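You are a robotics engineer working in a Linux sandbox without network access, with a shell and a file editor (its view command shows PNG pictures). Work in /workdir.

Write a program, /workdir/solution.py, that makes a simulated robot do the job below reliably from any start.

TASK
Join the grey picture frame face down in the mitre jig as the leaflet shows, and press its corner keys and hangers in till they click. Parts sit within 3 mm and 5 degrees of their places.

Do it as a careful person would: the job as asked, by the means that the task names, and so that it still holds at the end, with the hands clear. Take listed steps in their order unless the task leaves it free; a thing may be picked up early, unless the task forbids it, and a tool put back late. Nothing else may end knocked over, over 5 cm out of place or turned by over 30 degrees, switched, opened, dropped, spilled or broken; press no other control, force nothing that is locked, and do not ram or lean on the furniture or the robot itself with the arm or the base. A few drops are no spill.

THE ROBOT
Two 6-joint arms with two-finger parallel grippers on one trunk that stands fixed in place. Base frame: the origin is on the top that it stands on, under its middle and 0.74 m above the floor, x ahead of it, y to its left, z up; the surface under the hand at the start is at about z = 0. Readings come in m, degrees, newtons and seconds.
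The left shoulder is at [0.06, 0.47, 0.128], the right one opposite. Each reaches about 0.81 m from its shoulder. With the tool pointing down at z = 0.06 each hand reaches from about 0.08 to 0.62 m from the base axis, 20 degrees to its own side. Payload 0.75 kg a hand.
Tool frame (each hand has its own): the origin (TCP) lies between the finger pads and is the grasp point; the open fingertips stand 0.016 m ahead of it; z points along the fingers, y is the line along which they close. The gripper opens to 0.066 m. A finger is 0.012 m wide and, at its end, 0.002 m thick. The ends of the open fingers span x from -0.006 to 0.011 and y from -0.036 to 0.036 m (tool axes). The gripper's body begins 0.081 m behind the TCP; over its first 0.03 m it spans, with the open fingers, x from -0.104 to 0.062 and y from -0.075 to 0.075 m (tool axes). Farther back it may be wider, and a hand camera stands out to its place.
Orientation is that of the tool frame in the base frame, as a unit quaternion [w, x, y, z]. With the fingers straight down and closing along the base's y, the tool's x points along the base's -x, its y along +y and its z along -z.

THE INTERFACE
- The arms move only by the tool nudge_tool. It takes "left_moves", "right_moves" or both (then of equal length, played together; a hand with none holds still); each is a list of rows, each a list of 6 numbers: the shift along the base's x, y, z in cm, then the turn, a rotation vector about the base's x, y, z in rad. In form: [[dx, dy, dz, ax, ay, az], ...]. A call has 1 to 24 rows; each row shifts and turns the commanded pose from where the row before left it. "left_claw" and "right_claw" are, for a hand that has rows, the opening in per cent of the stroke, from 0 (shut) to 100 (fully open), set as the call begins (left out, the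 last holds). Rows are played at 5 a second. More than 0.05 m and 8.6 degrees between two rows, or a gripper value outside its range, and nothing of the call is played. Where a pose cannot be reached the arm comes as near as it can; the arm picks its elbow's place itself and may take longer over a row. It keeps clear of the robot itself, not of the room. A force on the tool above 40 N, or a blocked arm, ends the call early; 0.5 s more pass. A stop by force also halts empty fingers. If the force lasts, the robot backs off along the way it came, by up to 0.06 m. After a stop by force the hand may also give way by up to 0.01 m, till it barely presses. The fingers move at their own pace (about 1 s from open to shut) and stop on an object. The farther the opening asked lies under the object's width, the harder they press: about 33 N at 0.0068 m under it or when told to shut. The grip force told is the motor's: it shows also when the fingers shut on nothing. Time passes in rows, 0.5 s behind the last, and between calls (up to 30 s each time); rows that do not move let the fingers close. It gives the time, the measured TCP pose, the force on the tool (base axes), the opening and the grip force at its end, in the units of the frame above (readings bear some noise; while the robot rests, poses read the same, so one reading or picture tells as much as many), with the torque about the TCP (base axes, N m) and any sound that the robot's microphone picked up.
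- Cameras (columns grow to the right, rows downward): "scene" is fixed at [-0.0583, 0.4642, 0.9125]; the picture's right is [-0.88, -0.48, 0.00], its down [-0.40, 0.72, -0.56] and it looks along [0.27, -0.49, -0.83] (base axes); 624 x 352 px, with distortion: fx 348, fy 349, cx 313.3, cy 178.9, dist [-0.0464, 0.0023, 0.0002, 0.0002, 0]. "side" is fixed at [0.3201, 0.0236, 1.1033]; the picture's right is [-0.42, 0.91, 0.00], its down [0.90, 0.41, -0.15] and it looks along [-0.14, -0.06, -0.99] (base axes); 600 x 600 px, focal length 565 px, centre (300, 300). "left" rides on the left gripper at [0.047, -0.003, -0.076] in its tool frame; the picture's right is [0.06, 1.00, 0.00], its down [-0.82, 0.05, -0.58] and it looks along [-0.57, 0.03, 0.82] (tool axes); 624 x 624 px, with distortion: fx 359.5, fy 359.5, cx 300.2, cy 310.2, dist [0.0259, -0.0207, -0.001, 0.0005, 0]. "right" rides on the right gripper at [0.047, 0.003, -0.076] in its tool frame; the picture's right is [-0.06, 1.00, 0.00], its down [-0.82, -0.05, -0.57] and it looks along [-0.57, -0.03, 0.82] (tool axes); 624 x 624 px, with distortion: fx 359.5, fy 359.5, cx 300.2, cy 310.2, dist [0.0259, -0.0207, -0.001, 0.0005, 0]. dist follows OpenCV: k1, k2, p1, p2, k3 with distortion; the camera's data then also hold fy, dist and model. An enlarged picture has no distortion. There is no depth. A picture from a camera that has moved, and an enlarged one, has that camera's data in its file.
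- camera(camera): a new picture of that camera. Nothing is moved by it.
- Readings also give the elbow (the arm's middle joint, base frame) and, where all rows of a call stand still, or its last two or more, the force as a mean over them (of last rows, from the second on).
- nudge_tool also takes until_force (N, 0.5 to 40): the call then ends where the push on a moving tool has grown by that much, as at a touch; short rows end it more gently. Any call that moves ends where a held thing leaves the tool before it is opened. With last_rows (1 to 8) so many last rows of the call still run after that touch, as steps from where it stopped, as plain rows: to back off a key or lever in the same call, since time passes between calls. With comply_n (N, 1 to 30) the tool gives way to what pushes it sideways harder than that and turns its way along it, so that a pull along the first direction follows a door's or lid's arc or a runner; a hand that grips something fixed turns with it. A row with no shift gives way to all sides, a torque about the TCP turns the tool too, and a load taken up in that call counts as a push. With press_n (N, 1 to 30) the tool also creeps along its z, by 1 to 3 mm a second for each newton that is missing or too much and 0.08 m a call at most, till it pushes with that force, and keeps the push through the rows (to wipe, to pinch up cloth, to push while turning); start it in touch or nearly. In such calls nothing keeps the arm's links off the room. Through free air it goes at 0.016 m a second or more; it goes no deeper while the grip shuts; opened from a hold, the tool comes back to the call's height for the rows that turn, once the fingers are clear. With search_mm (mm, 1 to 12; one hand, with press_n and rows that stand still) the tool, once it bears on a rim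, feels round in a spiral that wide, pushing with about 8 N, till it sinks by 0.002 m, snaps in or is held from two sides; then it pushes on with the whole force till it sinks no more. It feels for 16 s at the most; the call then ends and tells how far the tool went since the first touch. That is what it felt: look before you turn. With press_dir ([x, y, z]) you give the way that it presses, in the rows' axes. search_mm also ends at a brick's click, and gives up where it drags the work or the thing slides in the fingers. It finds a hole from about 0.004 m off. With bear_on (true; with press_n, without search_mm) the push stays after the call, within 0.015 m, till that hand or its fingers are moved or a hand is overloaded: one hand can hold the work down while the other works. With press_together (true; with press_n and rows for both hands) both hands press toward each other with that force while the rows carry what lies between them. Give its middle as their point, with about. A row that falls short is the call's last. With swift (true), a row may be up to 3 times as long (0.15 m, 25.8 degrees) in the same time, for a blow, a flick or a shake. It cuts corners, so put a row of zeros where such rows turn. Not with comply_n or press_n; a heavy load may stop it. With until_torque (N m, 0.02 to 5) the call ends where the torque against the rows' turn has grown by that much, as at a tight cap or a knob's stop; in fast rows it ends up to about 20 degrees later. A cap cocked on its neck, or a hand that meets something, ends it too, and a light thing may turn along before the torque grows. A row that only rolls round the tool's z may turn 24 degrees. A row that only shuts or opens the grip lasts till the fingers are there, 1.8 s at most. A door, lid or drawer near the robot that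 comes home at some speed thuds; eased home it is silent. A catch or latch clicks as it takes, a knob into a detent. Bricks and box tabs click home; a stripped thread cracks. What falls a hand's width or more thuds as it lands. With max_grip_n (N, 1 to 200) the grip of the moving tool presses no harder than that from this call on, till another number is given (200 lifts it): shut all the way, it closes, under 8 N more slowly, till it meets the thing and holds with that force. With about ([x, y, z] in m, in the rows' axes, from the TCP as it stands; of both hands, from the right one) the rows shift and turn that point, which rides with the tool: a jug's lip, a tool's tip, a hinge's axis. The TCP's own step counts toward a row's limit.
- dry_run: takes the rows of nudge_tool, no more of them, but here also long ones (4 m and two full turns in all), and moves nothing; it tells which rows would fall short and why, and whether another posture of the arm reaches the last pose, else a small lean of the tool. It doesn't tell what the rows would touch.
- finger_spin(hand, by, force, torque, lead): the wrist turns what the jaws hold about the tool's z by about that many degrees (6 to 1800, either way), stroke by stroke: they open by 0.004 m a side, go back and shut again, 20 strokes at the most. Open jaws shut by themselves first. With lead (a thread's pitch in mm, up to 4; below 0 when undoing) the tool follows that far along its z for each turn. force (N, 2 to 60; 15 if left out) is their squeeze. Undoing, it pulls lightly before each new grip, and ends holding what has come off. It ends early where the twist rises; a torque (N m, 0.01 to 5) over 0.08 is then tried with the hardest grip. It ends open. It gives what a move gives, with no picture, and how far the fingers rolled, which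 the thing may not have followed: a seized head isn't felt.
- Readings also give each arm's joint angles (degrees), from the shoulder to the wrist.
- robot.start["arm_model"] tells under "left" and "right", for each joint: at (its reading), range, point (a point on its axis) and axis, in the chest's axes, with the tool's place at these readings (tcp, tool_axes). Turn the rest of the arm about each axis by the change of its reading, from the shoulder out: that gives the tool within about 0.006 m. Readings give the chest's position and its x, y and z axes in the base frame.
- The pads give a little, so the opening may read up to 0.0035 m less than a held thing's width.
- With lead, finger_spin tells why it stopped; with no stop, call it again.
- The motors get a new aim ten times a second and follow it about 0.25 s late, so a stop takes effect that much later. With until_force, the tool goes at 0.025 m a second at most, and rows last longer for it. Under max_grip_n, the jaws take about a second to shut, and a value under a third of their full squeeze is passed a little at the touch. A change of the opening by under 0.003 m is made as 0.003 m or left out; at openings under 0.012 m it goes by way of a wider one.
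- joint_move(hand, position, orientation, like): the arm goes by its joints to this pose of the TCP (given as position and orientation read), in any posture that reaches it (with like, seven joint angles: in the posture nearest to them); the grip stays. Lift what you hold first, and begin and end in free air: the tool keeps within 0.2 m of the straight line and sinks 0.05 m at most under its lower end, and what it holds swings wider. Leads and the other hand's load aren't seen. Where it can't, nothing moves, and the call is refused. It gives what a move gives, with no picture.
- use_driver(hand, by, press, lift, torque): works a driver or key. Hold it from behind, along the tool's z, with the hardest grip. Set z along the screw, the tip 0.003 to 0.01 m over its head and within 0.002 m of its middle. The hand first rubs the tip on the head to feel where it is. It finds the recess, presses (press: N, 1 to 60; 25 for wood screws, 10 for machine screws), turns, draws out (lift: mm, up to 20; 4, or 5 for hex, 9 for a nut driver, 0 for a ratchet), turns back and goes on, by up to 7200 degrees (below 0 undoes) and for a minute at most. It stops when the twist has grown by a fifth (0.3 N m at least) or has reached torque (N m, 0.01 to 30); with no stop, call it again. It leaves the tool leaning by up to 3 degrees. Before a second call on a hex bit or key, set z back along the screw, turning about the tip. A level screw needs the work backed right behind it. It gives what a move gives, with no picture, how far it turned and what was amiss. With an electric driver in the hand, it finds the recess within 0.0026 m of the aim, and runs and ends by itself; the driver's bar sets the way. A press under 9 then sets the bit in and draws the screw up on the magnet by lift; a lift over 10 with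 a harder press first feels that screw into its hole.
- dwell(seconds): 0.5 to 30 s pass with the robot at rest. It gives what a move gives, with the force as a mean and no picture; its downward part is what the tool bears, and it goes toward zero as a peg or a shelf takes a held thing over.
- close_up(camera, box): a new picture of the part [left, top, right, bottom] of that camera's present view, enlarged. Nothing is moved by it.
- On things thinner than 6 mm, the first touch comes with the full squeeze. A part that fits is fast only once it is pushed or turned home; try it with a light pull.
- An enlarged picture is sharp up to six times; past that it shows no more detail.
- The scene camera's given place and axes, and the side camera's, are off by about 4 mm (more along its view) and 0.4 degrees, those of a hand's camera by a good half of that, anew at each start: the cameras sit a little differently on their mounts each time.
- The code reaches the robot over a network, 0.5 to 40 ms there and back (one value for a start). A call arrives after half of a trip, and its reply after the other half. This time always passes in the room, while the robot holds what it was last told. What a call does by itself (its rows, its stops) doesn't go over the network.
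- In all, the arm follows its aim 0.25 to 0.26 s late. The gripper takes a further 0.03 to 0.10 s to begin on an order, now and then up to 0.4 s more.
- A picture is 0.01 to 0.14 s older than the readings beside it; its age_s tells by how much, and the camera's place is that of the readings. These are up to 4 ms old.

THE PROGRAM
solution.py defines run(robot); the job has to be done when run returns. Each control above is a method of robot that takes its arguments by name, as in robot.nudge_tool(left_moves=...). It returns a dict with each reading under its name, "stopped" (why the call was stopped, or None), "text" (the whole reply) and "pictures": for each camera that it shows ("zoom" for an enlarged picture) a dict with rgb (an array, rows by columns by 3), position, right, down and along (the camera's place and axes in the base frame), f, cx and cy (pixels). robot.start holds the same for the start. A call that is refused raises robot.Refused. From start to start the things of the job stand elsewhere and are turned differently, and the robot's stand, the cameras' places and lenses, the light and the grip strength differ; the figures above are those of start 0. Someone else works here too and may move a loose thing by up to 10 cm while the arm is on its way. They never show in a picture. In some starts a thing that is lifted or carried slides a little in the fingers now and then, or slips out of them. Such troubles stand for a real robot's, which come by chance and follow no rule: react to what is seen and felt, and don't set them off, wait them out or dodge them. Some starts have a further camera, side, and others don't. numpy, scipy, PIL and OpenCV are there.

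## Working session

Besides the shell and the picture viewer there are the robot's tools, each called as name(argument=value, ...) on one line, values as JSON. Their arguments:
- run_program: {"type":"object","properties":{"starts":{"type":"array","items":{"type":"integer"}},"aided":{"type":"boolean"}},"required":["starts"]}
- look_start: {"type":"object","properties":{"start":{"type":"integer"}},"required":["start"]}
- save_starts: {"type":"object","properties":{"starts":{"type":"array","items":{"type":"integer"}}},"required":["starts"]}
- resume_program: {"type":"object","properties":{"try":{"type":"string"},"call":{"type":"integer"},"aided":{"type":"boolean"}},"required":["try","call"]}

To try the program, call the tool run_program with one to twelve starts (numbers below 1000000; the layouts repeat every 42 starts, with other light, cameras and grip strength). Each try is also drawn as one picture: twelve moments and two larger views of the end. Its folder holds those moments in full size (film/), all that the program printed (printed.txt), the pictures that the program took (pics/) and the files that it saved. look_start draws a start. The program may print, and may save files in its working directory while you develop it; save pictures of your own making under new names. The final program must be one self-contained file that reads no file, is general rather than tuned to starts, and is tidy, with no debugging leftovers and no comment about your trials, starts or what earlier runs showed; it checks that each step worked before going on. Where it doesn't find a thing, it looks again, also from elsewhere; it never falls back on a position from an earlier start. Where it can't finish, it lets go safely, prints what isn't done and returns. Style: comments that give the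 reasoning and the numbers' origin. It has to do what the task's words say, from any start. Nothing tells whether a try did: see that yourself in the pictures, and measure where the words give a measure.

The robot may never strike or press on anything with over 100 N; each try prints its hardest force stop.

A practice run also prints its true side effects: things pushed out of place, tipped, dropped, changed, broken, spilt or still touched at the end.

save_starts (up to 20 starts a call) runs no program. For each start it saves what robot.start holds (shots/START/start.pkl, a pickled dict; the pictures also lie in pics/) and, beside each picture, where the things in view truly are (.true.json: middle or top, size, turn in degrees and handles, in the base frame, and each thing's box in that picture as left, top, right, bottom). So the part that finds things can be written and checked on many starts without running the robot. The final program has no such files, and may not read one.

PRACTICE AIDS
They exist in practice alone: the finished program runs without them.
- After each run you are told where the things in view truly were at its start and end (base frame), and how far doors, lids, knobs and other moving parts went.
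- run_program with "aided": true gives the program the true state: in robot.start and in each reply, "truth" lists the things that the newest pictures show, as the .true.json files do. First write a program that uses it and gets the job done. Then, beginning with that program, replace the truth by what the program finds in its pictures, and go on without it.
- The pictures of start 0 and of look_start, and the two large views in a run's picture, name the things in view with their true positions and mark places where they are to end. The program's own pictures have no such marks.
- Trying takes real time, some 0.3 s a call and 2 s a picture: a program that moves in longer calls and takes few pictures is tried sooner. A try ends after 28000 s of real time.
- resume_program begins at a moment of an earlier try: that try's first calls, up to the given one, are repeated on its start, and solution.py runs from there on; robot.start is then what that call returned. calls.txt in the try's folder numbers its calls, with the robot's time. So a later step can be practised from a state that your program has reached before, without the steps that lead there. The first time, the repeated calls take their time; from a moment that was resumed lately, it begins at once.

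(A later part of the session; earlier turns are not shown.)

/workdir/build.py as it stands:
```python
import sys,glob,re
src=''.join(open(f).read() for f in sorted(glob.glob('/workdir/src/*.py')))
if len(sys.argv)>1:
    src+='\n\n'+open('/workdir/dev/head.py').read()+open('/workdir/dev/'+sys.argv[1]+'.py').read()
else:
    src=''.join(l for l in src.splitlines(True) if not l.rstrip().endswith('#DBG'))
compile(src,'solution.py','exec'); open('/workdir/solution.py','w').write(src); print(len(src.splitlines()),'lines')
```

```bash
cd /workdir; cat src/60_bench*
```

```text
# ----------------------------------------------------------------------------- what stands where

class Kind:
    """How to search for one sort of thing, of which the job has so many as number says.

    height (mm) is that of the plane on which its outline is drawn; attitudes are the ways that it is
    laid out, as rotation vectors in degrees; doubt is how far (mm, degrees) a guess may be off; swing is
    how far (degrees) it may be turned in the fingers all at once."""

    def __init__(self, name, number, colour, height, shapes, yaws, doubt, attitudes=(0 * X,), tumbles=(), swing=0):
        self.name, self.number, self.colour, self.height, self.shapes = name, number, colour, height * MM, shapes
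        self.doubt, self.swing = doubt, swing
        self.attitudes = [rot(turn * DEG) for turn in attitudes]
        # The poses to try: as it is laid out, and, with the tumbles, as it may lie after a fall.
        self.rests = [[(shape, pose(-R @ shape.middle, R)) for shape in shapes
                       for R in (about(Z, yaw * DEG) @ rot(turn * DEG) for yaw in yaws for turn in turns)]
                      for turns in (attitudes, [*attitudes, *tumbles])]


SQUARE = range(-28, 29, 4)
ANY_WAY = [tilt * about(Z, way * DEG) @ X for tilt in (45, 90, 135) for way in range(0, 360, 45)] + [180 * X]
JIGS = Kind("jig", 1, "orange", 25, [JIG], SQUARE, (10, 4))
BOARDS = Kind("board", 2, "wood", 6, [MOULDING_BOARD, FITTINGS_BOARD], SQUARE, (10, 4))
LENGTHS = Kind("moulding", 4, "grey", 20, [MOULDINGS[1][1], MOULDINGS[3][1]], range(0, 360, 5),
               ((4, 4, 4), (1.5, 1.5, 3)), tumbles=[roll * X for roll in range(30, 360, 30)])
# A key that isn't in holes rests on its pins and its corner, tipped by 18 degrees.
KEYS = Kind("corner key", 4, "white", 18, [KEY], range(0, 360, 15), ((4, 4, 5), (14, 14, 12)),
            (18 * unit(X - Y), 0 * X), ANY_WAY, 14)
HANGERS = Kind("hanger", 2, "brass", 10, [HANGER], range(0, 360, 15), ((4, 4, 4), (10, 6, 10)),
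               (90 * X, 180 * X, 0 * X), [turn for turn in ANY_WAY if turn[0] > -1], 28)


class Thing:
    """Something on the table at the pose T; for a part in the fingers, T is in the hand's frame."""

    def __init__(self, kind, shape, T, cov=None):
        self.kind, self.shape, self.T, self.cov = kind, shape, T, cov
        self.view = None  # the picture in which it was last measured
        self.fit = None  # and how well it fitted there
        self.anchor = None  # for a part that sits in the jig: its pose in the jig's frame
        self.home = False  # whether it has clicked in
        self.setbacks, self.upset = 0, False  # since it was picked up; whether it is held to be set upright
        self.lead = None  # for a part that may have fallen: by how much it fits better than it would turned over
        self.missed = False  # whether a picture has failed to show it in its seat
        # Its edge points but for the pins, which may be down in holes.
        self.body = shape.points[(shape.points[:, 2] >= 0) | (kind is LENGTHS)]

    @property
    def middle(self):
        return apply(self.T, self.shape.middle)

    def resting(self):
        """The poses within 25 degrees in which it would rest on a level surface, the nearest first."""
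        ups = np.unique([*np.eye(3), *-np.eye(3), *(R[2].round(6) + 0 for R in self.kind.attitudes)], axis=0) @ self.T[:3, :3].T
        return [pose(self.middle, rot(np.cross(up, Z) / np.sinc(np.arccos(min(up[2], 1)) / np.pi)) @ self.T[:3, :3])
                @ pose(-self.shape.middle) for up in sorted(ups, key=lambda up: -up[2]) if up[2] > np.cos(25 * DEG)]


def turned_over(part):
    """The part with its back and its front changed over, which leaves the outline from above as it is."""
    axis, height = (unit(X + Y), 4.5) if part.kind is KEYS else (Y, -10 if part.kind is LENGTHS else 4)
    return Thing(part.kind, part.shape, part.T @ pose(2 * height * MM * Z, about(axis, np.pi)), part.cov)


def level_doubt(shape, T, doubt):
    """The covariance of a pose that is unsure along and about the room's axes, at the shape's middle."""
    return spread(*map(np.asarray, doubt), pose(shape.middle, T[:3, :3].T))


class Bench:
    """All that is known of the things on the table, kept up to date from the hands' cameras."""

    def __init__(self, robot):
        self.robot = robot
        self.calibration = Calibration({side: Chain(robot.start, side) for side in MOUNTS})
        self.arms = [Arm(robot, side, self.calibration) for side in MOUNTS]
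        self.landmarks, self.parts = [], []
        self.looks = 0
        self.fallen = set()  # the kinds of which a part may have fallen
        self.hints = []  # parts that were glimpsed, but not well enough to be sure of them
        # Until the leaflet is found, all the room that it might take up is kept clear.
        self.fixed = [(STANDS, np.eye(4)), *((LEAFLET, placed(420, y, 0)) for y in (-200, 200))]

    @property
    def jig(self):
        return next((thing for thing in self.landmarks if thing.kind is JIGS), None)

    def relief(self, but=None):
        return Relief([*self.fixed, *((t.shape, t.T) for t in self.landmarks + self.parts if t is not but)])

    def covers(self, view, but=None):
        """What may hide a thing, in the camera's frame."""
        back, arm = inv(view.pose), view.arm
        return [(t.shape, arm.tips @ t.T if t is arm.load else back @ t.T)
                for t in (*self.landmarks, *self.parts, arm.load) if t and t is not but]

    def calibrate(self, view):
        """Corrects the arm's errors by the landmarks in the picture."""
        calibration, side = self.calibration, view.arm.side
        calibration.move(side, view.q)
        fixed = False
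        for landmark in self.landmarks:
            view.pose = view.arm.camera(view.q)
            ways, covers = list(calibration.expect(side, view.q, landmark, fixed)), self.covers(view, landmark)
            # One side of a board or one stop would fit anywhere, so it can't bear out a surprise.
            count, enough = len(visible_edges(view, landmark.shape, ways[0][1], covers)[0]), 55 if landmark.kind is JIGS else 120
            fit = landmark.fit = best_fit(view, landmark.shape, covers,
                           [(*way[:3], view.mask(landmark.kind.colour), 99) for way in ways[:1 + count // enough]])
            say('    landmark', landmark.kind.name, '%.2f %d' % (fit.score, fit.count), fit.attempt, difference(fit.T, ways[0][1]) / np.r_[[MM] * 3, [DEG] * 3])  #DBG
            if fit.score > 0.5 and fit.count >= 0.8 * enough * fit.attempt:
                calibration.correct(ways[fit.attempt], fit)
                fixed |= fit.score > 0.65 and fit.count >= enough
        view.pose = view.arm.camera(view.q)
        for landmark in self.landmarks:
            landmark.T = calibration.landmark(landmark)

    def measure(self, view, thing, cov, handicap=0.1):
        """Fits a thing to the picture, resting flat if it can be; the fit also tells how its colour
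        matches and how much of it is seen."""
        covers, mask, back = self.covers(view, thing), view.mask(thing.kind.colour), inv(view.pose)
        flat = np.linalg.inv(np.linalg.inv(cov) + np.linalg.inv(level_doubt(thing.shape, thing.T, (99, (0.4, 0.4, 99)))))
        tries = [(0, back @ T, flat, *how) for T in thing.resting() for how in ((mask, 99), (None, 4))]
        if thing.anchor is None:
            tries.append((handicap, back @ thing.T, cov + level_doubt(thing.shape, thing.T, (0, (3, 3, 0))), mask, 99))
        fit = best_fit(view, thing.shape, covers, tries)
        fit.match, fit.share = outline_match(view, thing.shape, fit.T, thing.kind.colour, covers)
        fit.quality = fit.score + fit.match
        fit.worth = (fit.quality - 0.6) * fit.count ** 0.25  # of two good fits, the one that explains more
        return fit

    def discover(self, view, kind):
        """Gives the things of a kind that the picture may show where nothing of their colour is known."""
        free = view.valid.astype(np.float32)
        known = [(t.shape, t.T) for t in self.landmarks + self.parts if t.kind is kind]
        for shape, T in known + self.fixed * (kind.colour != "wood"):
            free[view.silhouette(shape.solids, inv(view.pose) @ T, 4)] = 0
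        misses, fallen = itertools.count(), kind in self.fallen and len(known) < kind.number
        for _ in range(6):
            rivals = []
            for shape, T in guesses(view, kind.colour, kind.height, kind.rests[fallen], free):
                thing = Thing(kind, shape, T)
                if not rivals or norm(thing.middle - rivals[0].middle) < 0.4 * shape.radius and all(
                        shape is not other.shape or angle(inv(T) @ other.T) > 22 * DEG for other in rivals):
                    rivals.append(thing)
                if len(rivals) == (40 if fallen else 2 + 2 * len(kind.attitudes)):
                    break
            if not rivals:
                return
            relief = self.relief()
            for thing in rivals:
                if kind in (JIGS, BOARDS):
                    thing.T = shifted(thing.T, -Z * thing.T[2, 3])
                else:  # along the line of sight to the lowest place where it fits
                    sight = view.pose[:3, 3] - thing.middle - Z * kind.height
                    places = shifted(thing.T, Z * kind.height + np.outer(np.arange(-20, 60) * MM, sight / sight[2]))
                    thing.T = places[np.argmax(relief.clearance(places, thing.shape.points[::3], -4) >= 0)]
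                cov = level_doubt(thing.shape, thing.T, kind.doubt)
                if fallen:
                    cov = spread(5, np.array([15, 7, 5]) if kind is LENGTHS else 15, pose(thing.shape.middle))
                thing.fit = self.measure(view, thing, cov)
            best = max(rivals, key=lambda thing: thing.fit.worth)
            for shape, T in (best.shape, best.fit.T), (rivals[0].shape, inv(view.pose) @ rivals[0].T):
                free[view.silhouette(shape.solids, T, 3)] = 0
            best.T, best.cov, best.lead = view.pose @ best.fit.T, best.fit.cov, 0 if fallen else None
            say('    found', kind.name, best.middle / MM, ' '.join('%.2f/%.2f/%.2f%s' % (t.fit.score, t.fit.match, t.fit.share, '*' * (t is best)) for t in rivals))  #DBG
            if best.fit.quality > 0.9:
                yield best
            elif next(misses):
                return

    def find_landmarks(self, view):
        for kind in JIGS, BOARDS:
            missing = [shape for shape in kind.shapes if all(shape is not t.shape for t in self.landmarks)]
            for thing in itertools.islice(self.discover(view, kind), len(missing)):
                if thing.shape in missing and thing.fit.score > 0.55 and min(thing.fit.match, thing.fit.share) > 0.5:
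                    missing.remove(thing.shape)
                    self.calibration.add(thing, thing.T)
                    thing.T = self.calibration.landmark(thing)
                    self.landmarks.append(thing)
                    self.calibrate(view)

    def find_leaflet(self, views):
        """It leans, so it has no footprint to match; its edges are tried at each place in all pictures."""
        places = pose(GRID[175:265:2, 195:425:3].reshape(-1, 3), about(Z, np.radians([[-3], [0], [3]]))).reshape(-1, 4, 4)
        edge, score = LEAFLET.points[::11], 0
        for view in views:
            signed = (2 * view.mask("white") - 1) * view.valid
            for step in 4 * MM, 12 * MM:
                inside, outside = (sample(signed, view.project(apply(inv(view.pose) @ places, edge + way)))
                                   for way in np.multiply.outer((step, -step), unit(LEAFLET.middle - edge)))
                score += np.minimum(inside, -outside).clip(0).sum(1)
        say('    leaflet', places[score.argmax(), :2, 3] / MM, score.max())  #DBG
        if score.max() > 25:
            self.fixed[1:] = [(LEAFLET, places[score.argmax()])]

    def put_on(self, ground, view, part, fit):
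        """Moves a fitting's fit along the line of sight until it rests on the ground. Its distance, told by
        its size, is unsure by 2 per cent, the ground's height by 1.5 mm. Tells whether it can rest there."""
        sight, shares = apply(fit.T, part.shape.middle), np.linspace(-0.06, 0.06, 31)
        places = view.pose @ shifted(fit.T, np.outer(shares, sight))
        gaps = (np.minimum(ground.clearance(places, part.body, -4), 0)
                + np.maximum(ground.clearance(places, part.shape.points, 4), 0))
        best = np.argmin((shares / 0.02) ** 2 + np.minimum((gaps / (1.5 * MM)) ** 2, 12))
        fit.slide = shares[best]  #DBG
        along = np.r_[0.01 * sight @ fit.T[:3, :3], 0, 0, 0]
        fit.T, fit.cov = inv(view.pose) @ places[best], fit.cov + np.outer(along, along)
        # It may lie partly on another fitting.
        crowded = any(p.kind is not LENGTHS and p is not part and 8 * MM < norm(p.middle - part.middle) < 45 * MM
                      for p in self.parts)
        return -4 * MM < gaps[best] < (12 if crowded else 4) * MM

    def follow(self, view, part, ground):
        """Refits a known part. A loose one that has plainly gone is forgotten, a seated one only noted."""
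        seated = part.anchor is not None
        if seated:
            part.T, doubt = self.jig.T @ part.anchor, (1.2, 0.4 if part.kind is LENGTHS else 2)
            part.cov = np.zeros((6, 6))
        else:
            # The arms' errors differ the more, the farther apart two pictures are taken.
            way = difference(view.pose, part.view.pose)
            doubt = np.multiply(min(1 + 15 * norm(way[:3]) + 3 * norm(way[3:]), 4), (1, 0.5))
        place = inv(view.pose) @ part.T
        if part.home or outline_match(view, part.shape, place, part.kind.colour, self.covers(view, part))[1] < 0.15:
            return
        fit = self.measure(view, part, part.cov + level_doubt(part.shape, part.T, doubt))
        if part.lead is not None and not seated:
            others, rival = self.parts, turned_over(part)
            self.parts = [other for other in others if other is not part]
            rival = self.measure(view, rival, level_doubt(part.shape, rival.T, (4, 4)))
            self.parts, part.lead = others, part.lead + fit.worth - rival.worth
            say('    flip %.2f %.2f/%.2f %d vs %.2f/%.2f %d' % (part.lead, fit.score, fit.match, fit.count, rival.score, rival.match, rival.count))  #DBG
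            if part.lead < 0:
                fit, part.lead = rival, -part.lead
        # A moulding that has been pushed along its length still fits by half.
        possible = seated or (fit.score > 0.64 if part.kind is LENGTHS else self.put_on(ground, view, part, fit))
        T, near = view.pose @ fit.T, norm(apply(place, part.shape.middle)) < 0.25
        say('    track', part.kind.name, 'A' * seated, part.middle / MM, '%.2f/%.2f/%.2f' % (fit.score, fit.match, fit.share), difference(T, part.T) / np.r_[[MM] * 3, [DEG] * 3], '' if possible else 'IMPOSSIBLE')  #DBG
        if fit.score > 0.5 and (seated or fit.match > 0.3) and possible:
            part.T, part.cov, part.view, part.fit, part.missed = T, fit.cov, view, fit, False
        elif seated:
            part.missed |= near and fit.share > 0.5 and fit.score < 0.3
        elif fit.share > 0.4 and (fit.quality < 0.75 or near and not possible):
            say('  FORGET', part.kind.name, part.middle / MM, '%.2f/%.2f/%.2f' % (fit.score, fit.match, fit.share), possible)  #DBG
            self.forget(part)

    def track(self, view):
        """Follows the known parts and looks for new ones. A fitting that fits poorly may have fallen
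        over, so it is searched for anew."""
        ground = Relief([(t.shape, t.T) for t in self.landmarks + self.parts if t.kind not in (KEYS, HANGERS) or t.home])
        for part in list(self.parts):
            self.follow(view, part, ground)
        for kind in () if view.arm.load else (LENGTHS, KEYS, HANGERS):
            poor = [p for p in self.parts if p.kind is kind is not LENGTHS and p.view is view and p.anchor is None
                    and p.fit.quality < 1.3 and p.fit.share > 0.6]
            self.parts = [part for part in self.parts if part not in poor]
            for part in self.discover(view, kind):
                shape = identify(view, part.shape, part.fit.T) if kind is LENGTHS else part.shape
                if kind is LENGTHS and part.T[2, 2] < 0.7:  # it hides its holes, but it is the one that is missing
                    shape = next((m for _, m, _ in MOULDINGS if m.radius == part.shape.radius
                                  and all(m is not other.shape for other in self.parts)), None)
                sure = (shape and part.fit.score > 0.55 and part.fit.match > 0.45 and part.fit.share > 0.7
                        and (kind is LENGTHS or self.put_on(ground, view, part, part.fit)))
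                part.T, part.cov = view.pose @ part.fit.T, part.fit.cov
                old = next((p for p in poor if norm(p.middle - part.middle) < p.shape.radius), None)
                if old:
                    if sure and part.fit.quality > old.fit.quality + 0.1:
                        say('  REFOUND', kind.name, difference(part.T, old.T) / np.r_[[MM] * 3, [DEG] * 3], '%.2f %.2f' % (old.fit.quality, part.fit.quality))  #DBG
                        old.T, old.cov, old.fit = part.T, part.cov, part.fit
                elif sure:
                    part.shape, part.view = shape, view
                    self.parts = [p for p in self.parts if kind is not LENGTHS or p.shape is not shape] + [part]
                else:
                    self.hints.append(part)
            self.parts += poor

    def forget(self, part):
        self.parts.remove(part)
        self.hints.append(part)

    def picture(self, arm):
        return self.robot.camera(camera=arm.side)["pictures"][arm.side]

    def look(self, arm):
        snapshot(self, arm)  #DBG
        view = arm.view(self.picture(arm))
        if arm.load:
            self.measure_load(view)
        self.calibrate(view)
        self.find_landmarks(view)
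        self.track(view)
        self.looks += 1
        debug(self, view)  #DBG
        return view

    def measure_load(self, view):
        """The jaws square a part up along their y, but it may slide and swing between them."""
        arm, load = view.arm, view.arm.load
        mask, T = view.mask(load.kind.colour), arm.tips @ load.T
        # Each try: its handicap, the swing, how far (mm, degrees) it may be off, and how to look for edges.
        tries = [(0, 0, (1, 0.5, 1), (1, 1.5, 1), None, 3), (0.03, 0, (2, 1, 2), (1.5, 1.5, 1.5), None, 7),
                 (0.06, 0, (4, 1, 4), (2, 1, 2), mask, 99), (0.12, 0, (3, 1, 3), (3, 7, 3), mask, 99),
                 (0.2, 0, (10, 1, 8), (5, 18, 5), mask, 99)]
        if load.kind is HANGERS and abs(unit(apply(T, load.shape.middle)) @ T[:3, 2]) > np.cos(30 * DEG):
            # Seen from right above it is a plain oblong, which tells little of its distance or its swing.
            tries = [(0, 0, (1, 0.5, 0.2), (0.3, 0.1, 1), None, 3), (0.06, 0, (4, 1, 0.3), (0.3, 0.1, 2), mask, 99)]
        tries += [(0.2, way * load.kind.swing, (3, 1, 3), (2, 7, 2), *how)
                  for way in (-1, 1) for how in ((mask, 99), (None, 7)) if load.kind.swing]
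        tries = [(handicap, arm.tips @ pose(rotation=about(Y, swing * DEG)) @ load.T,
                  spread(np.array(shift), np.array(turn), inv(load.T)), *how) for handicap, swing, shift, turn, *how in tries]
        tries += [(0.2, T @ placed(slide, 0, 0), spread(np.array([10, 1, 2]), 2), mask, 99)
                  for slide in (-20, 20, -40, 40, -60, 60) if load.kind is LENGTHS]
        fit = best_fit(view, load.shape, self.covers(view, load), tries)
        say('    load %.2f %d' % (fit.score, fit.count), difference(inv(arm.tips) @ fit.T, load.T) / np.r_[[MM] * 3, [DEG] * 3])  #DBG
        # A fit that has left the fingertips has run off along the line of sight.
        if fit.score > 0.45 and load.shape.distance(apply(inv(fit.T), arm.tips[:3, 3])) < 6 * MM:
            load.T = inv(arm.tips) @ fit.T
```

```bash
cd /workdir; cat src/70_planning*
```

```text
# ----------------------------------------------------------------------------- choosing grasps

def holds(width, places, leans):
    """Hand poses at places whose y is the line of closing: leaning about that line, either way round.

    Each comes with the width (mm) between the jaws."""
    return [(width * MM, place @ pose(rotation=about(Y, lean * DEG) @ about(Z, turn) @ DOWN))
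            for place in places for lean in leans for turn in (0, np.pi)]


# A moulding is taken low enough to catch the lip of its rebate, a key across either arm, and a
# hanger by its ends: one that lies on its side comes upright as the hand leans the other way.
KEY_ARMS = placed(28, 7, 3.5), placed(7, 28, 3.5, 90)
GRASPS = {LENGTHS: holds(28, [placed(x, 0, -13) for x in (0, -20, 20, -50, 50)], range(-30, 31, 15)),
          KEYS: holds(14, KEY_ARMS, range(-30, 31, 15)),
          HANGERS: holds(42, [placed(0, 0, 4.6, 90)], range(0, 360, 5))}
# For a part that has fallen over: more grasps, and how it can be put down on the way to upright. A moulding
# is taken by its faces and let go 45 degrees over, past its tipping point at 54 to 58; a key that lies on
# its back is let go 76 degrees over, just past its own.
RIGHTING = {LENGTHS: (holds(20, [placed(x, y, -10) @ pose(rotation=about(X, roll * DEG))
                                 for x in (0, -20, 20) for y, roll in ((-5, 90), (1, -90))], (-15, 0, 15)),
                      about(X, np.radians([45, -45]))),
            KEYS: (holds(14, KEY_ARMS, range(50, 311, 10)), (about(X, 76 * DEG), about(Y, -76 * DEG))),
            HANGERS: ([], [])}
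# A fitting is pressed with a fingertip over each pin.
PRESSES = {KEYS: holds(33.5, [placed(19.5, 19.5, 9, 45)], range(-20, 21, 10)),
           HANGERS: holds(30.5, [placed(0, 0, 8.3, 90)], range(-20, 21, 10))}
# How much wider than the part the jaws open: by choice, and where there is little room.
WIDE, NARROW = 16 * MM, 8 * MM


def effort(bench, relief, hands, opening, strict=True):
    """For each arm and hand pose, a cost for leaning, for a strained posture and for little room.

    Plans are made within strict limits, so that they still work out if the grip is a little off."""
    slant = np.arccos(np.clip(-hands[:, 2, 2], -1, 1))
    cost = np.full((len(bench.arms), len(hands)), np.inf)
    upright = slant < (56 if strict else 70) * DEG
    cost[:, upright] = [2 * arm.strain(arm.joints(hands[upright])) for arm in bench.arms]
    cost += (slant / (35 * DEG)) ** 2
    tips, rest = hand_points(opening)
    possible = np.flatnonzero(np.isfinite(cost).any(0))
    for index in np.array_split(possible, 1 + len(possible) // 2000):
        # A fingertip that may brush something is a poor choice, but sometimes the only one.
        for margin, penalty in (6, 0.6), (2, 3), (0, 12):
            cost[:, index] += penalty * np.clip(-relief.clearance(hands[index], tips, margin) / (2 * MM), 0, 1)
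        # Level with the leaflet and behind it stand low things that have nothing to do with the job.
        points = apply(hands[index], rest)
        below = np.maximum(relief.under(points, 8), 25 * MM * (points[..., 0] > bench.fixed[-1][1][0, 3]))
        room = (points[..., 2] - below).min(-1)
        cost[:, index] += [arm.crowding(points[:, ::2]) for arm in bench.arms]
        cost[:, index] += np.where(room > (4 if strict else 0) * MM, (8 * MM / np.maximum(room, 3 * MM)) ** 2, np.inf)
    return cost


def resting_places(bench, relief, shape, attitudes):
    """Level, free places round the jig where a part can be put down to be taken anew."""
    spots = apply(bench.jig.T, np.multiply(box(range(-160, 81, 40), range(-340, 341, 40), [0]), MM))
    for R, yaw in itertools.product(attitudes, range(0, 360, 30)):
        corners = (shape.corners - shape.middle) @ R.T
        x, y = (np.linspace(-half, half, 2 + int(half / (4 * MM))) for half in abs(corners).max(0)[:2] + 10 * MM)
        heights = relief.under(spots[:, None] + np.array(box(x, y, [0])) @ about(Z, yaw * DEG).T, 4)
        level = np.ptp(heights, axis=1) < 0.5 * MM
        R = about(Z, yaw * DEG) @ R
        yield from pose(spots[level] + np.outer(heights[level, 0] - corners[:, 2].min(), Z) - R @ shape.middle, R)


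class Route:
    """The easiest way for a part to one of the goals: directly, or put down in between for another
    grasp or for the other arm."""

    RELAY = 4  # the cost of one more pick and place

    def __init__(self, bench, kind, shape, goals, upset=False):
        grasps, tipped = RIGHTING[kind] if upset else ([], [])
        self.widths, self.grasps = map(np.array, zip(*GRASPS[kind], *grasps))
        self.bench, self.relief, self.width = bench, bench.relief(), self.widths.max()
        rests = [*(about(X, np.radians([90, -90])) if kind is HANGERS else kind.attitudes[:1]), *tipped]
        self.goals, self.places = len(goals), np.array([*goals, *resting_places(bench, self.relief, shape, rests)])
        table = effort(bench, self.relief, (self.places[:, None] @ self.grasps).reshape(-1, 4, 4), self.width + NARROW)
        table = table.reshape(len(bench.arms), len(self.places), -1)
        # The pins of a hanger are best seen from the side, with the camera leaning down.
        table[:, :len(goals)] += (kind is HANGERS) * np.interp(self.grasps[:, 2, 0], (-0.3, 0, 0.2), (0, 1, 3.5))
        table[:, len(goals):] += norm(self.places[len(goals):, :2, 3] - bench.jig.T[:2, 3])[:, None] / 0.4
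        # A long part held off its middle swings.
        self.hold = (kind is LENGTHS) * (self.grasps[:, 0, 3] / (35 * MM)) ** 2
        table[:, :len(goals), len(GRASPS[kind]):] = np.inf
        self.left = np.where(np.arange(len(self.places)) < len(goals), 0, np.inf)
        for _ in range(4):
            self.onward = (table + self.left[:, None]).min(1) + self.hold
            self.left = np.minimum(self.left, (table + self.onward[:, None]).min((0, 2)) + self.RELAY)

    def start(self, part, failed, chosen=None):
        """The cost of the whole way, and the numbers of the arm, the grasp and the opening to begin with.

        It shuns hand poses that have failed, and stays with what was chosen unless that is clearly worse."""
        relief = self.bench.relief(but=part)
        # A part that seems sunk in the table has been measured too low.
        sunk = np.clip(-relief.clearance(part.T, part.body, -4), 0, 3 * MM)
        hands = shifted(part.T, sunk * Z) @ self.grasps
        cost = np.stack([effort(self.bench, relief, hands, self.width + room) + self.onward + extra
                         for room, extra in ((WIDE, 0), (NARROW, 1.2))], -1)
        for hand in failed:
            cost += 5 * np.exp(-(norm((hands - hand)[:, :3, 3]) / 0.015) ** 2
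                               - (norm((hands - hand)[:, :3, 0]) / 0.4) ** 2)[:, None]
        if chosen:
            cost[chosen] -= 1
        return cost.min(), np.unravel_index(cost.argmin(), cost.shape)

    def end(self, arm):
        """Where the part goes, held as it now is: the goal's number (or None) and the pose.

        If it can't be put down in any of the planned ways, it is put down as it hangs from an upright hand."""
        bench, side, load = self.bench, self.bench.arms.index(arm), arm.load
        hanging = np.array(list(resting_places(bench, self.relief, load.shape, [DOWN @ load.T[:3, :3]])))
        places = np.array([*self.places, *hanging])
        cost = effort(bench, self.relief, places @ inv(load.T), self.width + NARROW, strict=False)[side]
        cost += np.r_[np.minimum(self.left, 30), np.full(len(hanging), 40)] + norm(places[:, :2, 3] - bench.jig.T[:2, 3]) / 0.4
        # In case of doubt it gets on with the job; but a part that keeps failing may be held other than it seems.
        cost[:self.goals] += -3 if load.setbacks < 2 and not load.upset else np.inf
        if not np.isfinite(cost.min()):
            raise Trouble(f"there is no place for the {load.kind.name} as it is held")
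        return cost.argmin() if cost.argmin() < self.goals else None, places[cost.argmin()]
```

```bash
cd /workdir; cat src/80_job*
```

```text
# ----------------------------------------------------------------------------- the job

class Seat:
    """Where a part belongs: its poses in the jig's frame (two if it fits either way round)."""

    def __init__(self, name, kind, shape, places, pins=()):
        self.name, self.kind, self.shape, self.places = name, kind, shape, places
        self.pins = np.reshape(pins, (-1, 3)) * MM
        self.part = None


# Tolerances for settling a frame: along its x, y, z in mm, and about them in degrees.
ROUGH, FINE, GUIDED = np.array([(1.5, 1.5, 3, 1.5, 1.5, 1.2), (0.6, 0.6, 1.8, 1, 1, 0.8), (1.5, 1.5, 1.5, 2, 2, 1.5)])


class Job:
    # Points to look at, for the left arm; the right arm takes their mirror images.
    SURVEY = (0.29, 0), (0.36, 0.17), (0.22, 0.25), (0.33, 0.38)
    PATIENCE = 110  # looks without progress before giving up; a part takes about ten

    def __init__(self, robot):
        self.bench = Bench(robot)
        self.parked, self.cameras, self.failed = set(), [], []
        # The leaflet's steps in their order: four mouldings, then the keys, then the hangers.
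        corners = ("near right", -1, -1), ("far right", 1, -1), ("far left", 1, 1), ("near left", -1, 1)
        self.steps = [
            *([Seat(name, LENGTHS, shape, [place])] for name, shape, place in MOULDINGS),
            [Seat(name + " corner key", KEYS, KEY, [placed(86 * a, 116 * b, 34, 90 * k)], KEY_PINS)
             for k, (name, a, b) in enumerate(corners)],
            [Seat(name + " hanger", HANGERS, HANGER, [placed(x, y, 34, yaw + turn) for turn in (0, 180)], HANGER_PINS)
             for name, x, y, yaw in (("far", 79, 0, 90), ("left", 0, 109, 0))]]

    # ------------------------------------------------------------------------- looking around

    def park(self, arm):
        if arm not in self.parked:
            arm.travel(pose((0.27, 0.5 * np.sign(arm.chain.shoulder[1]), 0.2), DOWN), self.bench.relief())
            self.parked.add(arm)

    def go(self, arm, hand, opening=None):
        """Travels with one arm, once the other is out of the way."""
        for other in self.bench.arms:
            if other is not arm:
                self.park(other)
        self.parked.discard(arm)
        arm.travel(hand, self.bench.relief(), opening)

    def face(self, point, distance=0.34, arms=None, side=Z):
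        """Brings the better placed arm to where it sees the point, from a side not tried lately."""
        relief = self.bench.relief()
        (hand, cost), arm = min(((arm.viewpoint(point, distance, relief, self.cameras[-8:], side), arm)
                                 for arm in arms or self.bench.arms), key=lambda way: way[0][1])
        if not np.isfinite(cost):
            raise Trouble("no camera can be brought over that place")
        self.go(arm, hand, STROKE)
        self.cameras.append(arm.camera())
        return arm

    def survey(self):
        """Finds the jig, the boards, the leaflet and the parts, and measures the arms against them."""
        bench, views = self.bench, []
        for arm in bench.arms:
            pictures, own = [], []
            for x, y in self.SURVEY:
                self.face(np.array([x, y * np.sign(arm.chain.shoulder[1]), 0]), arms=[arm])
                pictures.append(bench.picture(arm))
                own.append(arm.view(pictures[-1]))
            arm.table = table_tones(own)
            arm.find_fingers(pictures)
            for view in own:
                view.table = arm.table
                bench.calibrate(view)
                bench.find_landmarks(view)
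            views += own
        # The first corrections were large, so the pictures are gone through again from nearer the truth.
        bench.calibration.forget()
        for view in views:
            bench.calibrate(view)
        bench.find_leaflet(views)
        for view in views:
            bench.track(view)
            debug(bench, view)  #DBG
        for x, y in itertools.product((0.3, 0.22), (0.05, -0.25, 0.3, -0.1, -0.4, 0.45)):
            if len(bench.landmarks) < 3:
                bench.look(self.face(np.array([x, y, 0]), 0.4))
        if not bench.jig:
            raise Trouble("the jig can't be found")

    def loose(self, shape):
        return [part for part in self.bench.parts if part.shape is shape and part.anchor is None]

    def find(self, kind, shape):
        """The loose parts of a shape. It first follows up what was glimpsed, so that the neighbours are
        known too, and searches the whole table if there is none."""
        bench = self.bench
        sweep = [np.array([x, y, 0]) for y in np.arange(-0.45, 0.46, 0.15) for x in (0.2, 0.38)]
        for _ in range(2 * len(sweep)):
            known = [part for part in bench.parts if part.kind is kind]
            hints = [hint for hint in bench.hints if hint.kind is kind and len(known) < kind.number
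                     and min(norm(hint.middle - arm.chain.shoulder) for arm in bench.arms) < 0.62
                     and all(part.shape.distance(apply(inv(part.T), hint.middle)) > 10 * MM for part in known)]
            if hints:
                point = max(hints, key=lambda hint: hint.fit.quality).middle
                bench.hints = [hint for hint in bench.hints if hint.kind is not kind or norm(hint.middle - point) > 0.03]
            elif self.loose(shape):
                break
            else:
                bench.fallen.add(kind)
                point = max(sweep, key=lambda p: min(norm((p - camera[:3, 3])[:2]) for camera in self.cameras[-14:])
                            + 0.2 * p[1] * (1 if kind is LENGTHS else -1))
                sweep = [p for p in sweep if p is not point] or sweep
            say('  hunt', kind.name, point / MM, len(hints))  #DBG
            bench.look(self.face(point, 0.34 if kind is LENGTHS else 0.28))
            # Only from the side can it be seen which way up a fallen part lies.
            for part in [part for part in self.loose(shape) if part.lead == 0 and (kind is not LENGTHS or part.T[2, 2] < 0.7)]:
                across = unit(part.T[:3, :3] @ (Z + 0.3 * Y) * [1, 1, 0])
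                for way in 1, -1:
                    bench.look(self.face(part.middle, 0.26, side=unit(Z + 0.8 * way * across)))
        if not self.loose(shape):
            raise Trouble(f"no {kind.name} that is needed can be found")
        return self.loose(shape)

    # ------------------------------------------------------------------------- where the parts belong

    def goal(self, seat, near):
        """The seat's pose that is nearest to near; a fitting's is set by the holes as they were last seen."""
        T = min((self.bench.jig.T @ place for place in seat.places), key=lambda T: angle(inv(T) @ near))
        holes = [apply(part.T, part.shape.holes) for part in self.bench.parts]
        if len(seat.pins) and holes:
            pins, holes = apply(T, seat.pins), np.vstack(holes)
            if len(holes):
                holes = holes[norm(holes - pins[:, None]).argmin(1)]
                if norm(holes - pins).max() < 4 * MM:
                    turn = np.cross(unit(pins[1] - pins[0]), unit(holes[1] - holes[0]))[2]
                    T = pose(holes.mean(0), about(Z, turn)) @ pose(-pins.mean(0)) @ T
        return T

    def offset(self, seat, T):
        """How far (mm) a part at T is to the side of its seat and above it, and how far (degrees) turned."""
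        goal = self.goal(seat, T)
        away = (apply(T, seat.shape.middle) - apply(goal, seat.shape.middle)) / MM
        return norm(away[:2]), away[2], angle(inv(goal) @ T) / DEG

    def sits(self, seat, T):
        """Whether a moulding lies in its place, or a fitting has both pins at least started in their holes."""
        aside, above, turn = self.offset(seat, T)
        if seat.kind is LENGTHS:
            return aside < 3 and abs(above) < 3 and turn < 4
        # On top of the moulding it would stand 8.7 mm high; a key that is started may still lean.
        return aside < (5 if above < 3.5 else 3) and above < (7 if seat.kind is KEYS else 5.5) and turn < 16

    def occupant(self, seat):
        return seat.part if seat.part in self.bench.parts and seat.part.anchor is not None else None

    def anchor(self, part):
        """Notes whether a part that has just been seen from close by sits in one of the seats."""
        part.anchor = None
        for seat in itertools.chain(*self.steps):
            if seat.shape is part.shape and self.sits(seat, part.T):
                seat.part, part.anchor = part, inv(self.bench.jig.T) @ part.T
                if seat.kind is LENGTHS:
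                    part.anchor = seat.places[0]
        return part.anchor is not None

    def unfinished(self):
        """The seats that are still open, step by step."""
        steps = [[seat for seat in step if not (self.occupant(seat) and (seat.part.home or seat.kind is LENGTHS))]
                 for step in self.steps]
        return [step for step in steps if step]

    # ------------------------------------------------------------------------- handling

    def watch(self, arm, part):
        """Looks, and makes sure that the part is where the hand is going."""
        view = self.bench.look(arm)
        if part.view is not view:
            if part in self.bench.parts:
                self.bench.forget(part)
            raise Trouble(f"the {part.kind.name} is not where it was")

    def pick(self, part, route):
        bench, chosen = self.bench, None
        for _ in range(3):
            cost, choice = route.start(part, self.failed, chosen)
            say('  pick', part.kind.name, part.middle / MM, 'cost %.1f' % cost, *choice)  #DBG
            if not np.isfinite(cost):
                bench.forget(part)
                raise Trouble(f"no hand can take the {part.kind.name} as it lies")
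            if choice == chosen:
                break
            chosen = choice
            arm, grasp, opening = bench.arms[choice[0]], route.grasps[choice[1]], route.width + (WIDE, NARROW)[choice[2]]
            up = outlet(part.T @ grasp) * MM
            self.go(arm, shifted(part.T @ grasp, 40 * up), opening)
            self.watch(arm, part)
            if self.anchor(part):
                return None
        self.failed.append(part.T @ grasp)
        arm.settle(HAND, shifted(part.T @ grasp, 18 * up), ROUGH)
        self.watch(arm, part)
        way = difference(shifted(part.T @ grasp, 18 * up), arm.hand())
        if norm(way[:3]) > 12 * MM or norm(way[3:]) > 15 * DEG:
            raise Trouble(f"the {part.kind.name} does not lie as it seemed")
        # The hand keeps the lean for which there is known to be room.
        error = arm.settle(HAND, part.T @ grasp @ pose(rotation=about(Y, -way[4])), ROUGH * [1, 0.7, 0.4, 1, 1, 1], 4)
        if norm(error[:3]) > 3:
            raise Trouble(f"the fingers don't get down beside the {part.kind.name}")
        arm.grip(0)
        say('  gripped %.1f' % (arm.opening / MM))  #DBG
        # The pads give, so the opening may read 3.5 mm under the width.
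        if not -4.5 * MM < arm.opening - route.widths[choice[1]] < 2 * MM:
            arm.grip(opening)
            raise Trouble(f"the fingers did not close on the {part.kind.name}")
        self.failed.pop()
        bench.parts.remove(part)
        arm.width, part.setbacks, part.upset, part.lead = arm.opening, 0, choice[1] >= len(GRASPS[part.kind]), None
        # The jaws centre the part and square it up; otherwise it stays as it lay.
        part.T, arm.load = inv(grasp @ motion(difference(arm.hand(), part.T @ grasp) * [1, 0, 1, 0, 1, 0])), part
        self.draw_out(arm)
        return arm

    def draw_out(self, arm):
        """Lifts the part clear. A key's pin that sticks in one of the board's four narrow holes would lift the
        board along; twisting takes up the friction, so that the board's own weight draws it off."""
        start = arm.hand()
        stuck = [(board, pin) for board in self.bench.landmarks if board.shape is FITTINGS_BOARD and arm.load.kind is KEYS
                 for pin in apply(start @ arm.load.T, KEY_PINS * MM)
                 if norm((apply(board.T, board.shape.holes[-4:]) - pin) * [1, 1, 0.5]).min() < 4 * MM]
        for _ in range(3):
            if stuck:
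                say('  twist')  #DBG
                arm.twist(stuck[0][1], 12 * MM)
            arm.lift(25 * MM)
            self.check(arm)
            if not stuck or stuck[0][0].fit.score > 0.5 or stuck[0][0].fit.count < 50:
                return
            arm.settle(HAND, start, ROUGH, 2)
        self.release(arm)
        raise Trouble("a corner key sticks in the board")

    def check(self, arm):
        """Looks at the part in the fingers."""
        if arm.opening < arm.width - 4 * MM:
            raise Trouble(f"the {arm.load.kind.name} has slipped out")
        self.bench.look(arm)

    def release(self, arm):
        part, arm.load = arm.load, None
        part.T = arm.hand() @ part.T
        part.cov = level_doubt(part.shape, part.T, (2, 2) if part.kind is LENGTHS else (3, 12))
        self.bench.parts.append(part)
        arm.grip(arm.width + NARROW + 3 * MM)
        arm.lift(35 * MM, outlet(arm.hand()))
        return part

    def inspect(self, arm, part):
        """Looks at a part that has just been let go of."""
        self.watch(arm, part)
        self.anchor(part)
        say('  released', part.anchor is not None, part.middle / MM)  #DBG

    def confirm(self, arm, seat, part, firm=False):
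        """Looks at a fitting that has been pushed. After a click it has only to be seen there; one that
        had clicked unnoticed stays silent, but then it lies flat after the full force."""
        part.anchor, part.cov = None, level_doubt(part.shape, part.T, (2, 5))
        view = self.bench.look(arm)
        goal = self.goal(seat, part.T)
        home = Thing(part.kind, part.shape, goal)
        home.anchor = inv(self.bench.jig.T) @ goal
        others, self.bench.parts = self.bench.parts, [p for p in self.bench.parts if p.kind is not part.kind
                                                      or norm(p.middle - home.middle) > p.shape.radius]
        home.fit = self.bench.measure(view, home, level_doubt(home.shape, goal, ((1.2, 1.2, 0.6), 1)))
        aside, above, turn = self.offset(seat, view.pose @ home.fit.T)
        say('  confirm', seat.name, arm.clicked, firm, '%.2f/%.2f' % (home.fit.score, home.fit.match), np.array([aside, above, turn]), part.view is view, np.array(self.offset(seat, part.T)), '%.2f' % part.fit.score)  #DBG
        if home.fit.score > 0.35 if arm.clicked else firm and home.fit.score > 0.6 and above < 1:
            home.home, home.view, seat.part = True, view, home
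            self.bench.parts.append(home)
            return
        self.bench.parts = others
        if part.view is not view or not self.anchor(part):
            if part in others and part.view is not view:
                self.bench.forget(part)
            raise Trouble(f"the {seat.name} is not in its holes")

    def lower(self, arm, T, height, tolerance, tries=8, learn=0.5):
        """Settles the part's middle at so many mm over where it is at T."""
        middle = pose(arm.load.shape.middle, T[:3, :3].T @ about(Z, np.arctan2(T[1, 0], T[0, 0])))
        return arm.settle(arm.load.T @ middle, shifted(T @ middle, height * MM * Z), tolerance, tries, learn)

    def put_down(self, arm, T):
        self.lower(arm, T, 10, 2 * ROUGH)
        self.lower(arm, T, -0.5, GUIDED, 2, 0)
        self.inspect(arm, self.release(arm))

    def lay(self, arm, seat, T):
        """Lays a moulding in the jig. A short one comes down a little outside of its place, so that it
        passes the mitres of the long ones; the stops' chamfers then lead it in."""
        outward = -T[:3, 1] * MM * (seat.shape.radius < 0.1)
        self.lower(arm, shifted(T, 2.5 * outward), 23, ROUGH * 0.7)
        self.check(arm)
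        self.lower(arm, shifted(T, 2.5 * outward), 16, ROUGH * 0.6, 4)
        self.lower(arm, T, 8, GUIDED, 1, 0)
        self.lower(arm, T, -1.5, GUIDED, 2, 0)
        self.check(arm)
        say('  laid', np.array(self.offset(seat, arm.hand() @ arm.load.T)))  #DBG
        # Under 8 mm it is past the chamfers, and slides down by itself once it is let go.
        aside, above, turn = self.offset(seat, arm.hand() @ arm.load.T)
        if aside > 3 or above > 7 or turn > 5:
            raise Trouble(f"the {seat.name} does not go down in the jig")
        self.inspect(arm, self.release(arm))

    def insert(self, arm, seat, T):
        """Brings a fitting's pins over their holes by eye, and feels them in. One that is started but
        hasn't clicked is left for the fingertips: lifting it would draw the mouldings up."""
        for across in 0, 1, -1:
            T = self.goal(seat, T)
            self.lower(arm, T, 12, FINE * 1.5)
            self.check(arm)
            T = self.goal(seat, T) @ placed(0, across * (seat.kind is HANGERS), 0)
            self.lower(arm, T, 10.5, FINE, 5)
            arm.clicked = False
            if seat.kind is KEYS:
                self.lower(arm, T, 6, GUIDED, 1, 0)
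            # The spiral would only roll a hanger in the fingers, so its pins have to go in by aim.
            if seat.kind is KEYS or self.lower(arm, T, 3, GUIDED * 0.8, 2, 0)[2] > -2 or across < 0:
                arm.seek()
            self.check(arm)
            say('  inserted', np.array(self.offset(seat, arm.hand() @ arm.load.T)))  #DBG
            if arm.clicked or self.sits(seat, arm.hand() @ arm.load.T):
                return self.confirm(arm, seat, self.release(arm))
            arm.lift(8 * MM)
            self.check(arm)
        raise Trouble(f"the {seat.name} does not find its holes")

    def press(self, seat):
        bench, part = self.bench, self.occupant(seat)
        (opening, *_), presses = map(np.array, zip(*PRESSES[seat.kind]))
        cost = effort(bench, bench.relief(but=part), self.goal(seat, part.T) @ presses, opening)
        side, index = np.unravel_index(cost.argmin(), cost.shape)
        arm = bench.arms[side]
        say('  press', seat.name, arm.side, index, '%.1f' % cost.min())  #DBG
        self.go(arm, shifted(self.goal(seat, part.T) @ presses[index], 30 * MM * Z), opening)
        bench.look(arm)
        above = max(self.offset(seat, part.T)[1], 3)
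        arm.settle(HAND, shifted(self.goal(seat, part.T) @ presses[index], (above + 2) * MM * Z), ROUGH * 0.6)
        firm = arm.press()
        arm.lift(30 * MM)
        self.confirm(arm, seat, part, firm)
        if not seat.part.home:
            raise Trouble(f"the {seat.name} did not click")

    def advance(self, seats):
        """Takes the step one move further: presses a fitting that is started, or moves a part on."""
        bench, kind, shape = self.bench, seats[0].kind, seats[0].shape
        arm = next((arm for arm in bench.arms if arm.load), None)
        missed = next((part for part in bench.parts if part.missed), None)
        if missed and not arm:
            bench.look(self.face(missed.middle, 0.26))
            say('  recheck', missed.kind.name, missed.missed)  #DBG
            return missed.missed and bench.forget(missed)
        started = [seat for seat in seats if self.occupant(seat)]
        if started and not arm:
            return self.press(started[0])
        if arm and arm.load.shape is not shape:
            kind, shape, seats = arm.load.kind, arm.load.shape, []
        parts = [] if arm else self.find(kind, shape)
        goals = [(seat, bench.jig.T @ place) for seat in seats if seat not in started for place in seat.places]
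        upset = arm.load.upset if arm else any(part.T[2, 2] < 0.8 for part in parts)
        route = Route(bench, kind, shape, [T for _, T in goals], upset)
        if not arm:
            arm = self.pick(min(parts, key=lambda part: route.start(part, self.failed)[0]), route)
            if not arm:
                return None
            route.relief = bench.relief()
        index, T = route.end(arm)
        say('  to', 'rest' if index is None else goals[index][0].name, T[:3, 3] / MM, rotvec(T) / DEG, 'hand z', (T @ inv(arm.load.T))[:3, 2], 'x %.1f' % (T @ inv(arm.load.T))[2, 0])  #DBG
        self.go(arm, shifted(T, (32 if kind is LENGTHS else 24) * MM * Z) @ inv(arm.load.T))
        self.check(arm)
        if index is None:
            self.put_down(arm, T)
        elif kind is LENGTHS:
            self.lay(arm, *goals[index])
        else:
            self.insert(arm, *goals[index])

    def recover(self):
        """Notes what has slipped out of the fingers, and gets the hands up into free air."""
        for arm in self.bench.arms:
            if arm.load:
                arm.load.setbacks += 1
            if arm.load and arm.opening < arm.width - 4 * MM:
                self.bench.fallen.add(arm.load.kind)
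                arm.load.T = arm.hand() @ arm.load.T
                arm.load.T[2, 3] = 20 * MM
                self.bench.hints.append(arm.load)
                arm.load = None
            if arm.hand()[2, 3] < 55 * MM:
                arm.lift(25 * MM)

    def attempt(self, action, *arguments):
        try:
            action(*arguments)
            return True
        except (Trouble, self.bench.robot.Refused) as trouble:
            print("Setback:", trouble)
            say('TROUBLE', trouble)  #DBG
            return False

    def work(self):
        """Goes on for as long as the number of open seats falls every so often."""
        if not any(self.attempt(self.survey) or not self.attempt(self.recover) for _ in range(2)) or not self.bench.jig:
            return
        fewest, limit = np.inf, np.inf
        while (steps := self.unfinished()) and self.bench.looks <= limit:
            if sum(map(len, steps)) < fewest:
                fewest, limit = sum(map(len, steps)), self.bench.looks + self.PATIENCE
            stage(self)  #DBG
            if not self.attempt(self.advance, steps[0]):
                limit -= 4
                self.attempt(self.recover)

    def set_aside(self, arm):
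        route = Route(self.bench, arm.load.kind, arm.load.shape, [], arm.load.upset)
        T = route.end(arm)[1]
        self.go(arm, shifted(T, 32 * MM * Z) @ inv(arm.load.T))
        self.put_down(arm, T)

    def finish(self):
        """Lets go of what is still held, takes the hands clear, and tells what isn't done."""
        for arm in self.bench.arms:
            if arm.load:
                self.attempt(self.set_aside, arm)
        for arm in self.bench.arms:
            self.attempt(self.park, arm) or self.attempt(self.park, arm)
        left = [seat.name for step in self.unfinished() for seat in step]
        print("Not done: " + ", ".join(left) if left else "The frame is joined; all keys and hangers are in.")


def run(robot):
    job = Job(robot)
    job.work()
    job.finish()
```

```bash
cd /workdir; python build.py e_job; cat dev/e_job.py; cat dev/head.py; cat dev/e_key.py; ls runs | tail; sed -n 120,132p runs/030_start33/calls.txt | cut -c1-200
```

```text
1948 lines
_run=run
def run(robot):
    try: _run(Recorder(robot))
    except Exception: say(_tb.format_exc()); print(_tb.format_exc()[-600:])
import pickle as _pickle, time as _time, os as _os, traceback as _tb
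REC=None
def say(*a):
    with open('say.txt','a') as f: print(*a,file=f)
def hear(r):
    k=[x for x in r if 'sound' in x or 'hear' in x or 'microphone' in x]
    if k or r['stopped']: say('      #%d'%REC.n,{x:r[x] for x in k},r['stopped'])
def stage(job):
    say('== stage #%d t=%.0f wall %.0f'%(REC.n,REC.last['time_s'],_time.time()-REC.t0),[s.name for s in job.unfinished()[0]])
def debug(bench,view):
    im=np.clip(view.rgb[:,:,::-1]*1.25,0,255).astype('u1'); arm=view.arm; back=inv(view.pose); sc=1.5
    im=cv2.resize(im,None,fx=sc,fy=sc,interpolation=cv2.INTER_CUBIC)
    for t in bench.landmarks+bench.parts+[arm.load]*bool(arm.load):
        T=arm.tips@t.T if t is arm.load else back@t.T
        idx,px,n=visible_edges(view,t.shape,T,bench.covers(view,t))
        col=(0,255,0) if t is arm.load else (255,255,0) if t in bench.landmarks else (255,0,255) if getattr(t,'view',None) is view else (0,0,255)
        for u in (px+0.5)*sc-0.5: cv2.circle(im,(int(round(u[0]*16)),int(round(u[1]*16))),9,col,-1,cv2.LINE_AA,4)
    n=getattr(view,'n',REC.n); cv2.putText(im,'%d %s'%(n,arm.side),(4,20),0,0.7,(0,255,255),1)
    _os.makedirs('v',exist_ok=True); k=len(_os.listdir('v')); cv2.imwrite('v/%04d_%03d.jpg'%(n,k),im,[cv2.IMWRITE_JPEG_QUALITY,88])
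    say('    picture #%d'%n,arm.side,'tips',arm.hand()[:3,3]/MM)
    tr=REC.truth
    if tr and bench.jig and view.q is arm.q:
        jig=[t for t in REC.first if t['name']=='mitre jig']
        off=np.r_[bench.jig.T[:2,3]-jig[0]['centre'][:2],0] if jig else np.zeros(3)
        for t in bench.parts+[arm.load]*bool(arm.load):
            T=arm.hand()@t.T if t is arm.load else t.T; m=apply(T,t.shape.middle)-off
            if t is not arm.load and (t.view is not view or norm(m-arm.hand()[:3,3])>.07): continue
            c=[u for u in tr if u['name'].endswith(t.kind.name)]
            if c:
                u=min(c,key=lambda u:norm(m-u['centre'])); yaw=(np.degrees(np.arctan2(T[1,0],T[0,0]))-u['yaw']+90)%180-90
                say('      truth','LOAD' if t is arm.load else '',u['name'],np.array(u['centre'])/MM,u['yaw'],u['tilt'],'err',(m-u['centre'])/MM,'dyaw %.1f tilt %.1f'%(yaw,np.degrees(np.arccos(np.clip(T[2,2],-1,1)))))
_SH=[m[1] for m in MOULDINGS]+[KEY,HANGER,JIG,MOULDING_BOARD,FITTINGS_BOARD]
def snapshot(b,arm):
    if REC is None: return
    th=lambda t: t and dict(shape=[s is t.shape for s in _SH].index(True),T=t.T,cov=t.cov,anchor=t.anchor,vpose=t.view.pose if t.view else None)
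    c=b.calibration
    with open('snap.pkl','ab') as out: _pickle.dump(dict(n=REC.n+1,side=arm.side,q=arm.q,opening=arm.opening,tips=arm.tips,table=arm.table,load=th(arm.load),parts=[th(t) for t in b.parts],
      landmarks=[th(t) for t in b.landmarks],state=c.state,cov=c.cov,doubt=c.doubt,seen=c.seen_from,leaf=[T for _,T in b.fixed[1:]]),out)
class Recorder:
    def __init__(s,robot):
        global REC
        REC=s; s.r=robot; s.start=robot.start; s.Refused=robot.Refused; s.f=open('log.pkl','wb'); s.n=0; s.w('start',{},robot.start); s.last=robot.start; s.first=s.truth=robot.start.get('truth'); s.t0=_time.time()
    def w(s,name,kw,r):
        d=dict(r); d['pictures']={c:dict(p,rgb=cv2.imencode('.png',p['rgb'],[cv2.IMWRITE_PNG_COMPRESSION,1])[1]) for c,p in (r.get('pictures') or {}).items()}
        _pickle.dump((name,kw,d),s.f); s.f.flush()
    def __getattr__(s,name):
        def call(**kw):
            r=getattr(s.r,name)(**kw); s.n+=1; s.w(name,kw,r)
            if 'time_s' in r: s.last=r
            if r.get('truth'): s.truth=r['truth']
            return r
        return call
np.set_printoptions(precision=1,suppress=True,linewidth=190,floatmode='fixed')
def _run(robot):
    job=Job(robot); job.survey(); b=job.bench
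    b.look(job.face(np.array([.385,-.27,0.02]),.28))
    part=min(job.loose(KEY),key=lambda p:norm(p.middle-[.385,-.27,.02]))
    route=Route(b,KEYS,KEY,[b.jig.T@s.places[0] for s in job.steps[4]])
    arm=job.pick(part,route)
    say([ (t['name'],t['centre'],t['tilt']) for t in REC.truth])
def run(robot):
    try: _run(Recorder(robot))
    except Exception: say(_tb.format_exc()); print(_tb.format_exc()[-600:])
030_start26
030_start27
030_start28
030_start29
030_start30
030_start31
030_start32
030_start33
030_start34
030_start35
120 196.0 s camera
121 197.4 s nudge_tool
122 198.8 s nudge_tool
123 199.7 s nudge_tool
124 201.2 s nudge_tool
125 201.2 s camera
126 205.5 s nudge_tool
127 211.0 s nudge_tool
128 211.0 s camera
129 216.0 s nudge_tool
130 216.0 s camera
131 223.8 s nudge_tool
132 226.8 s nudge_tool
```

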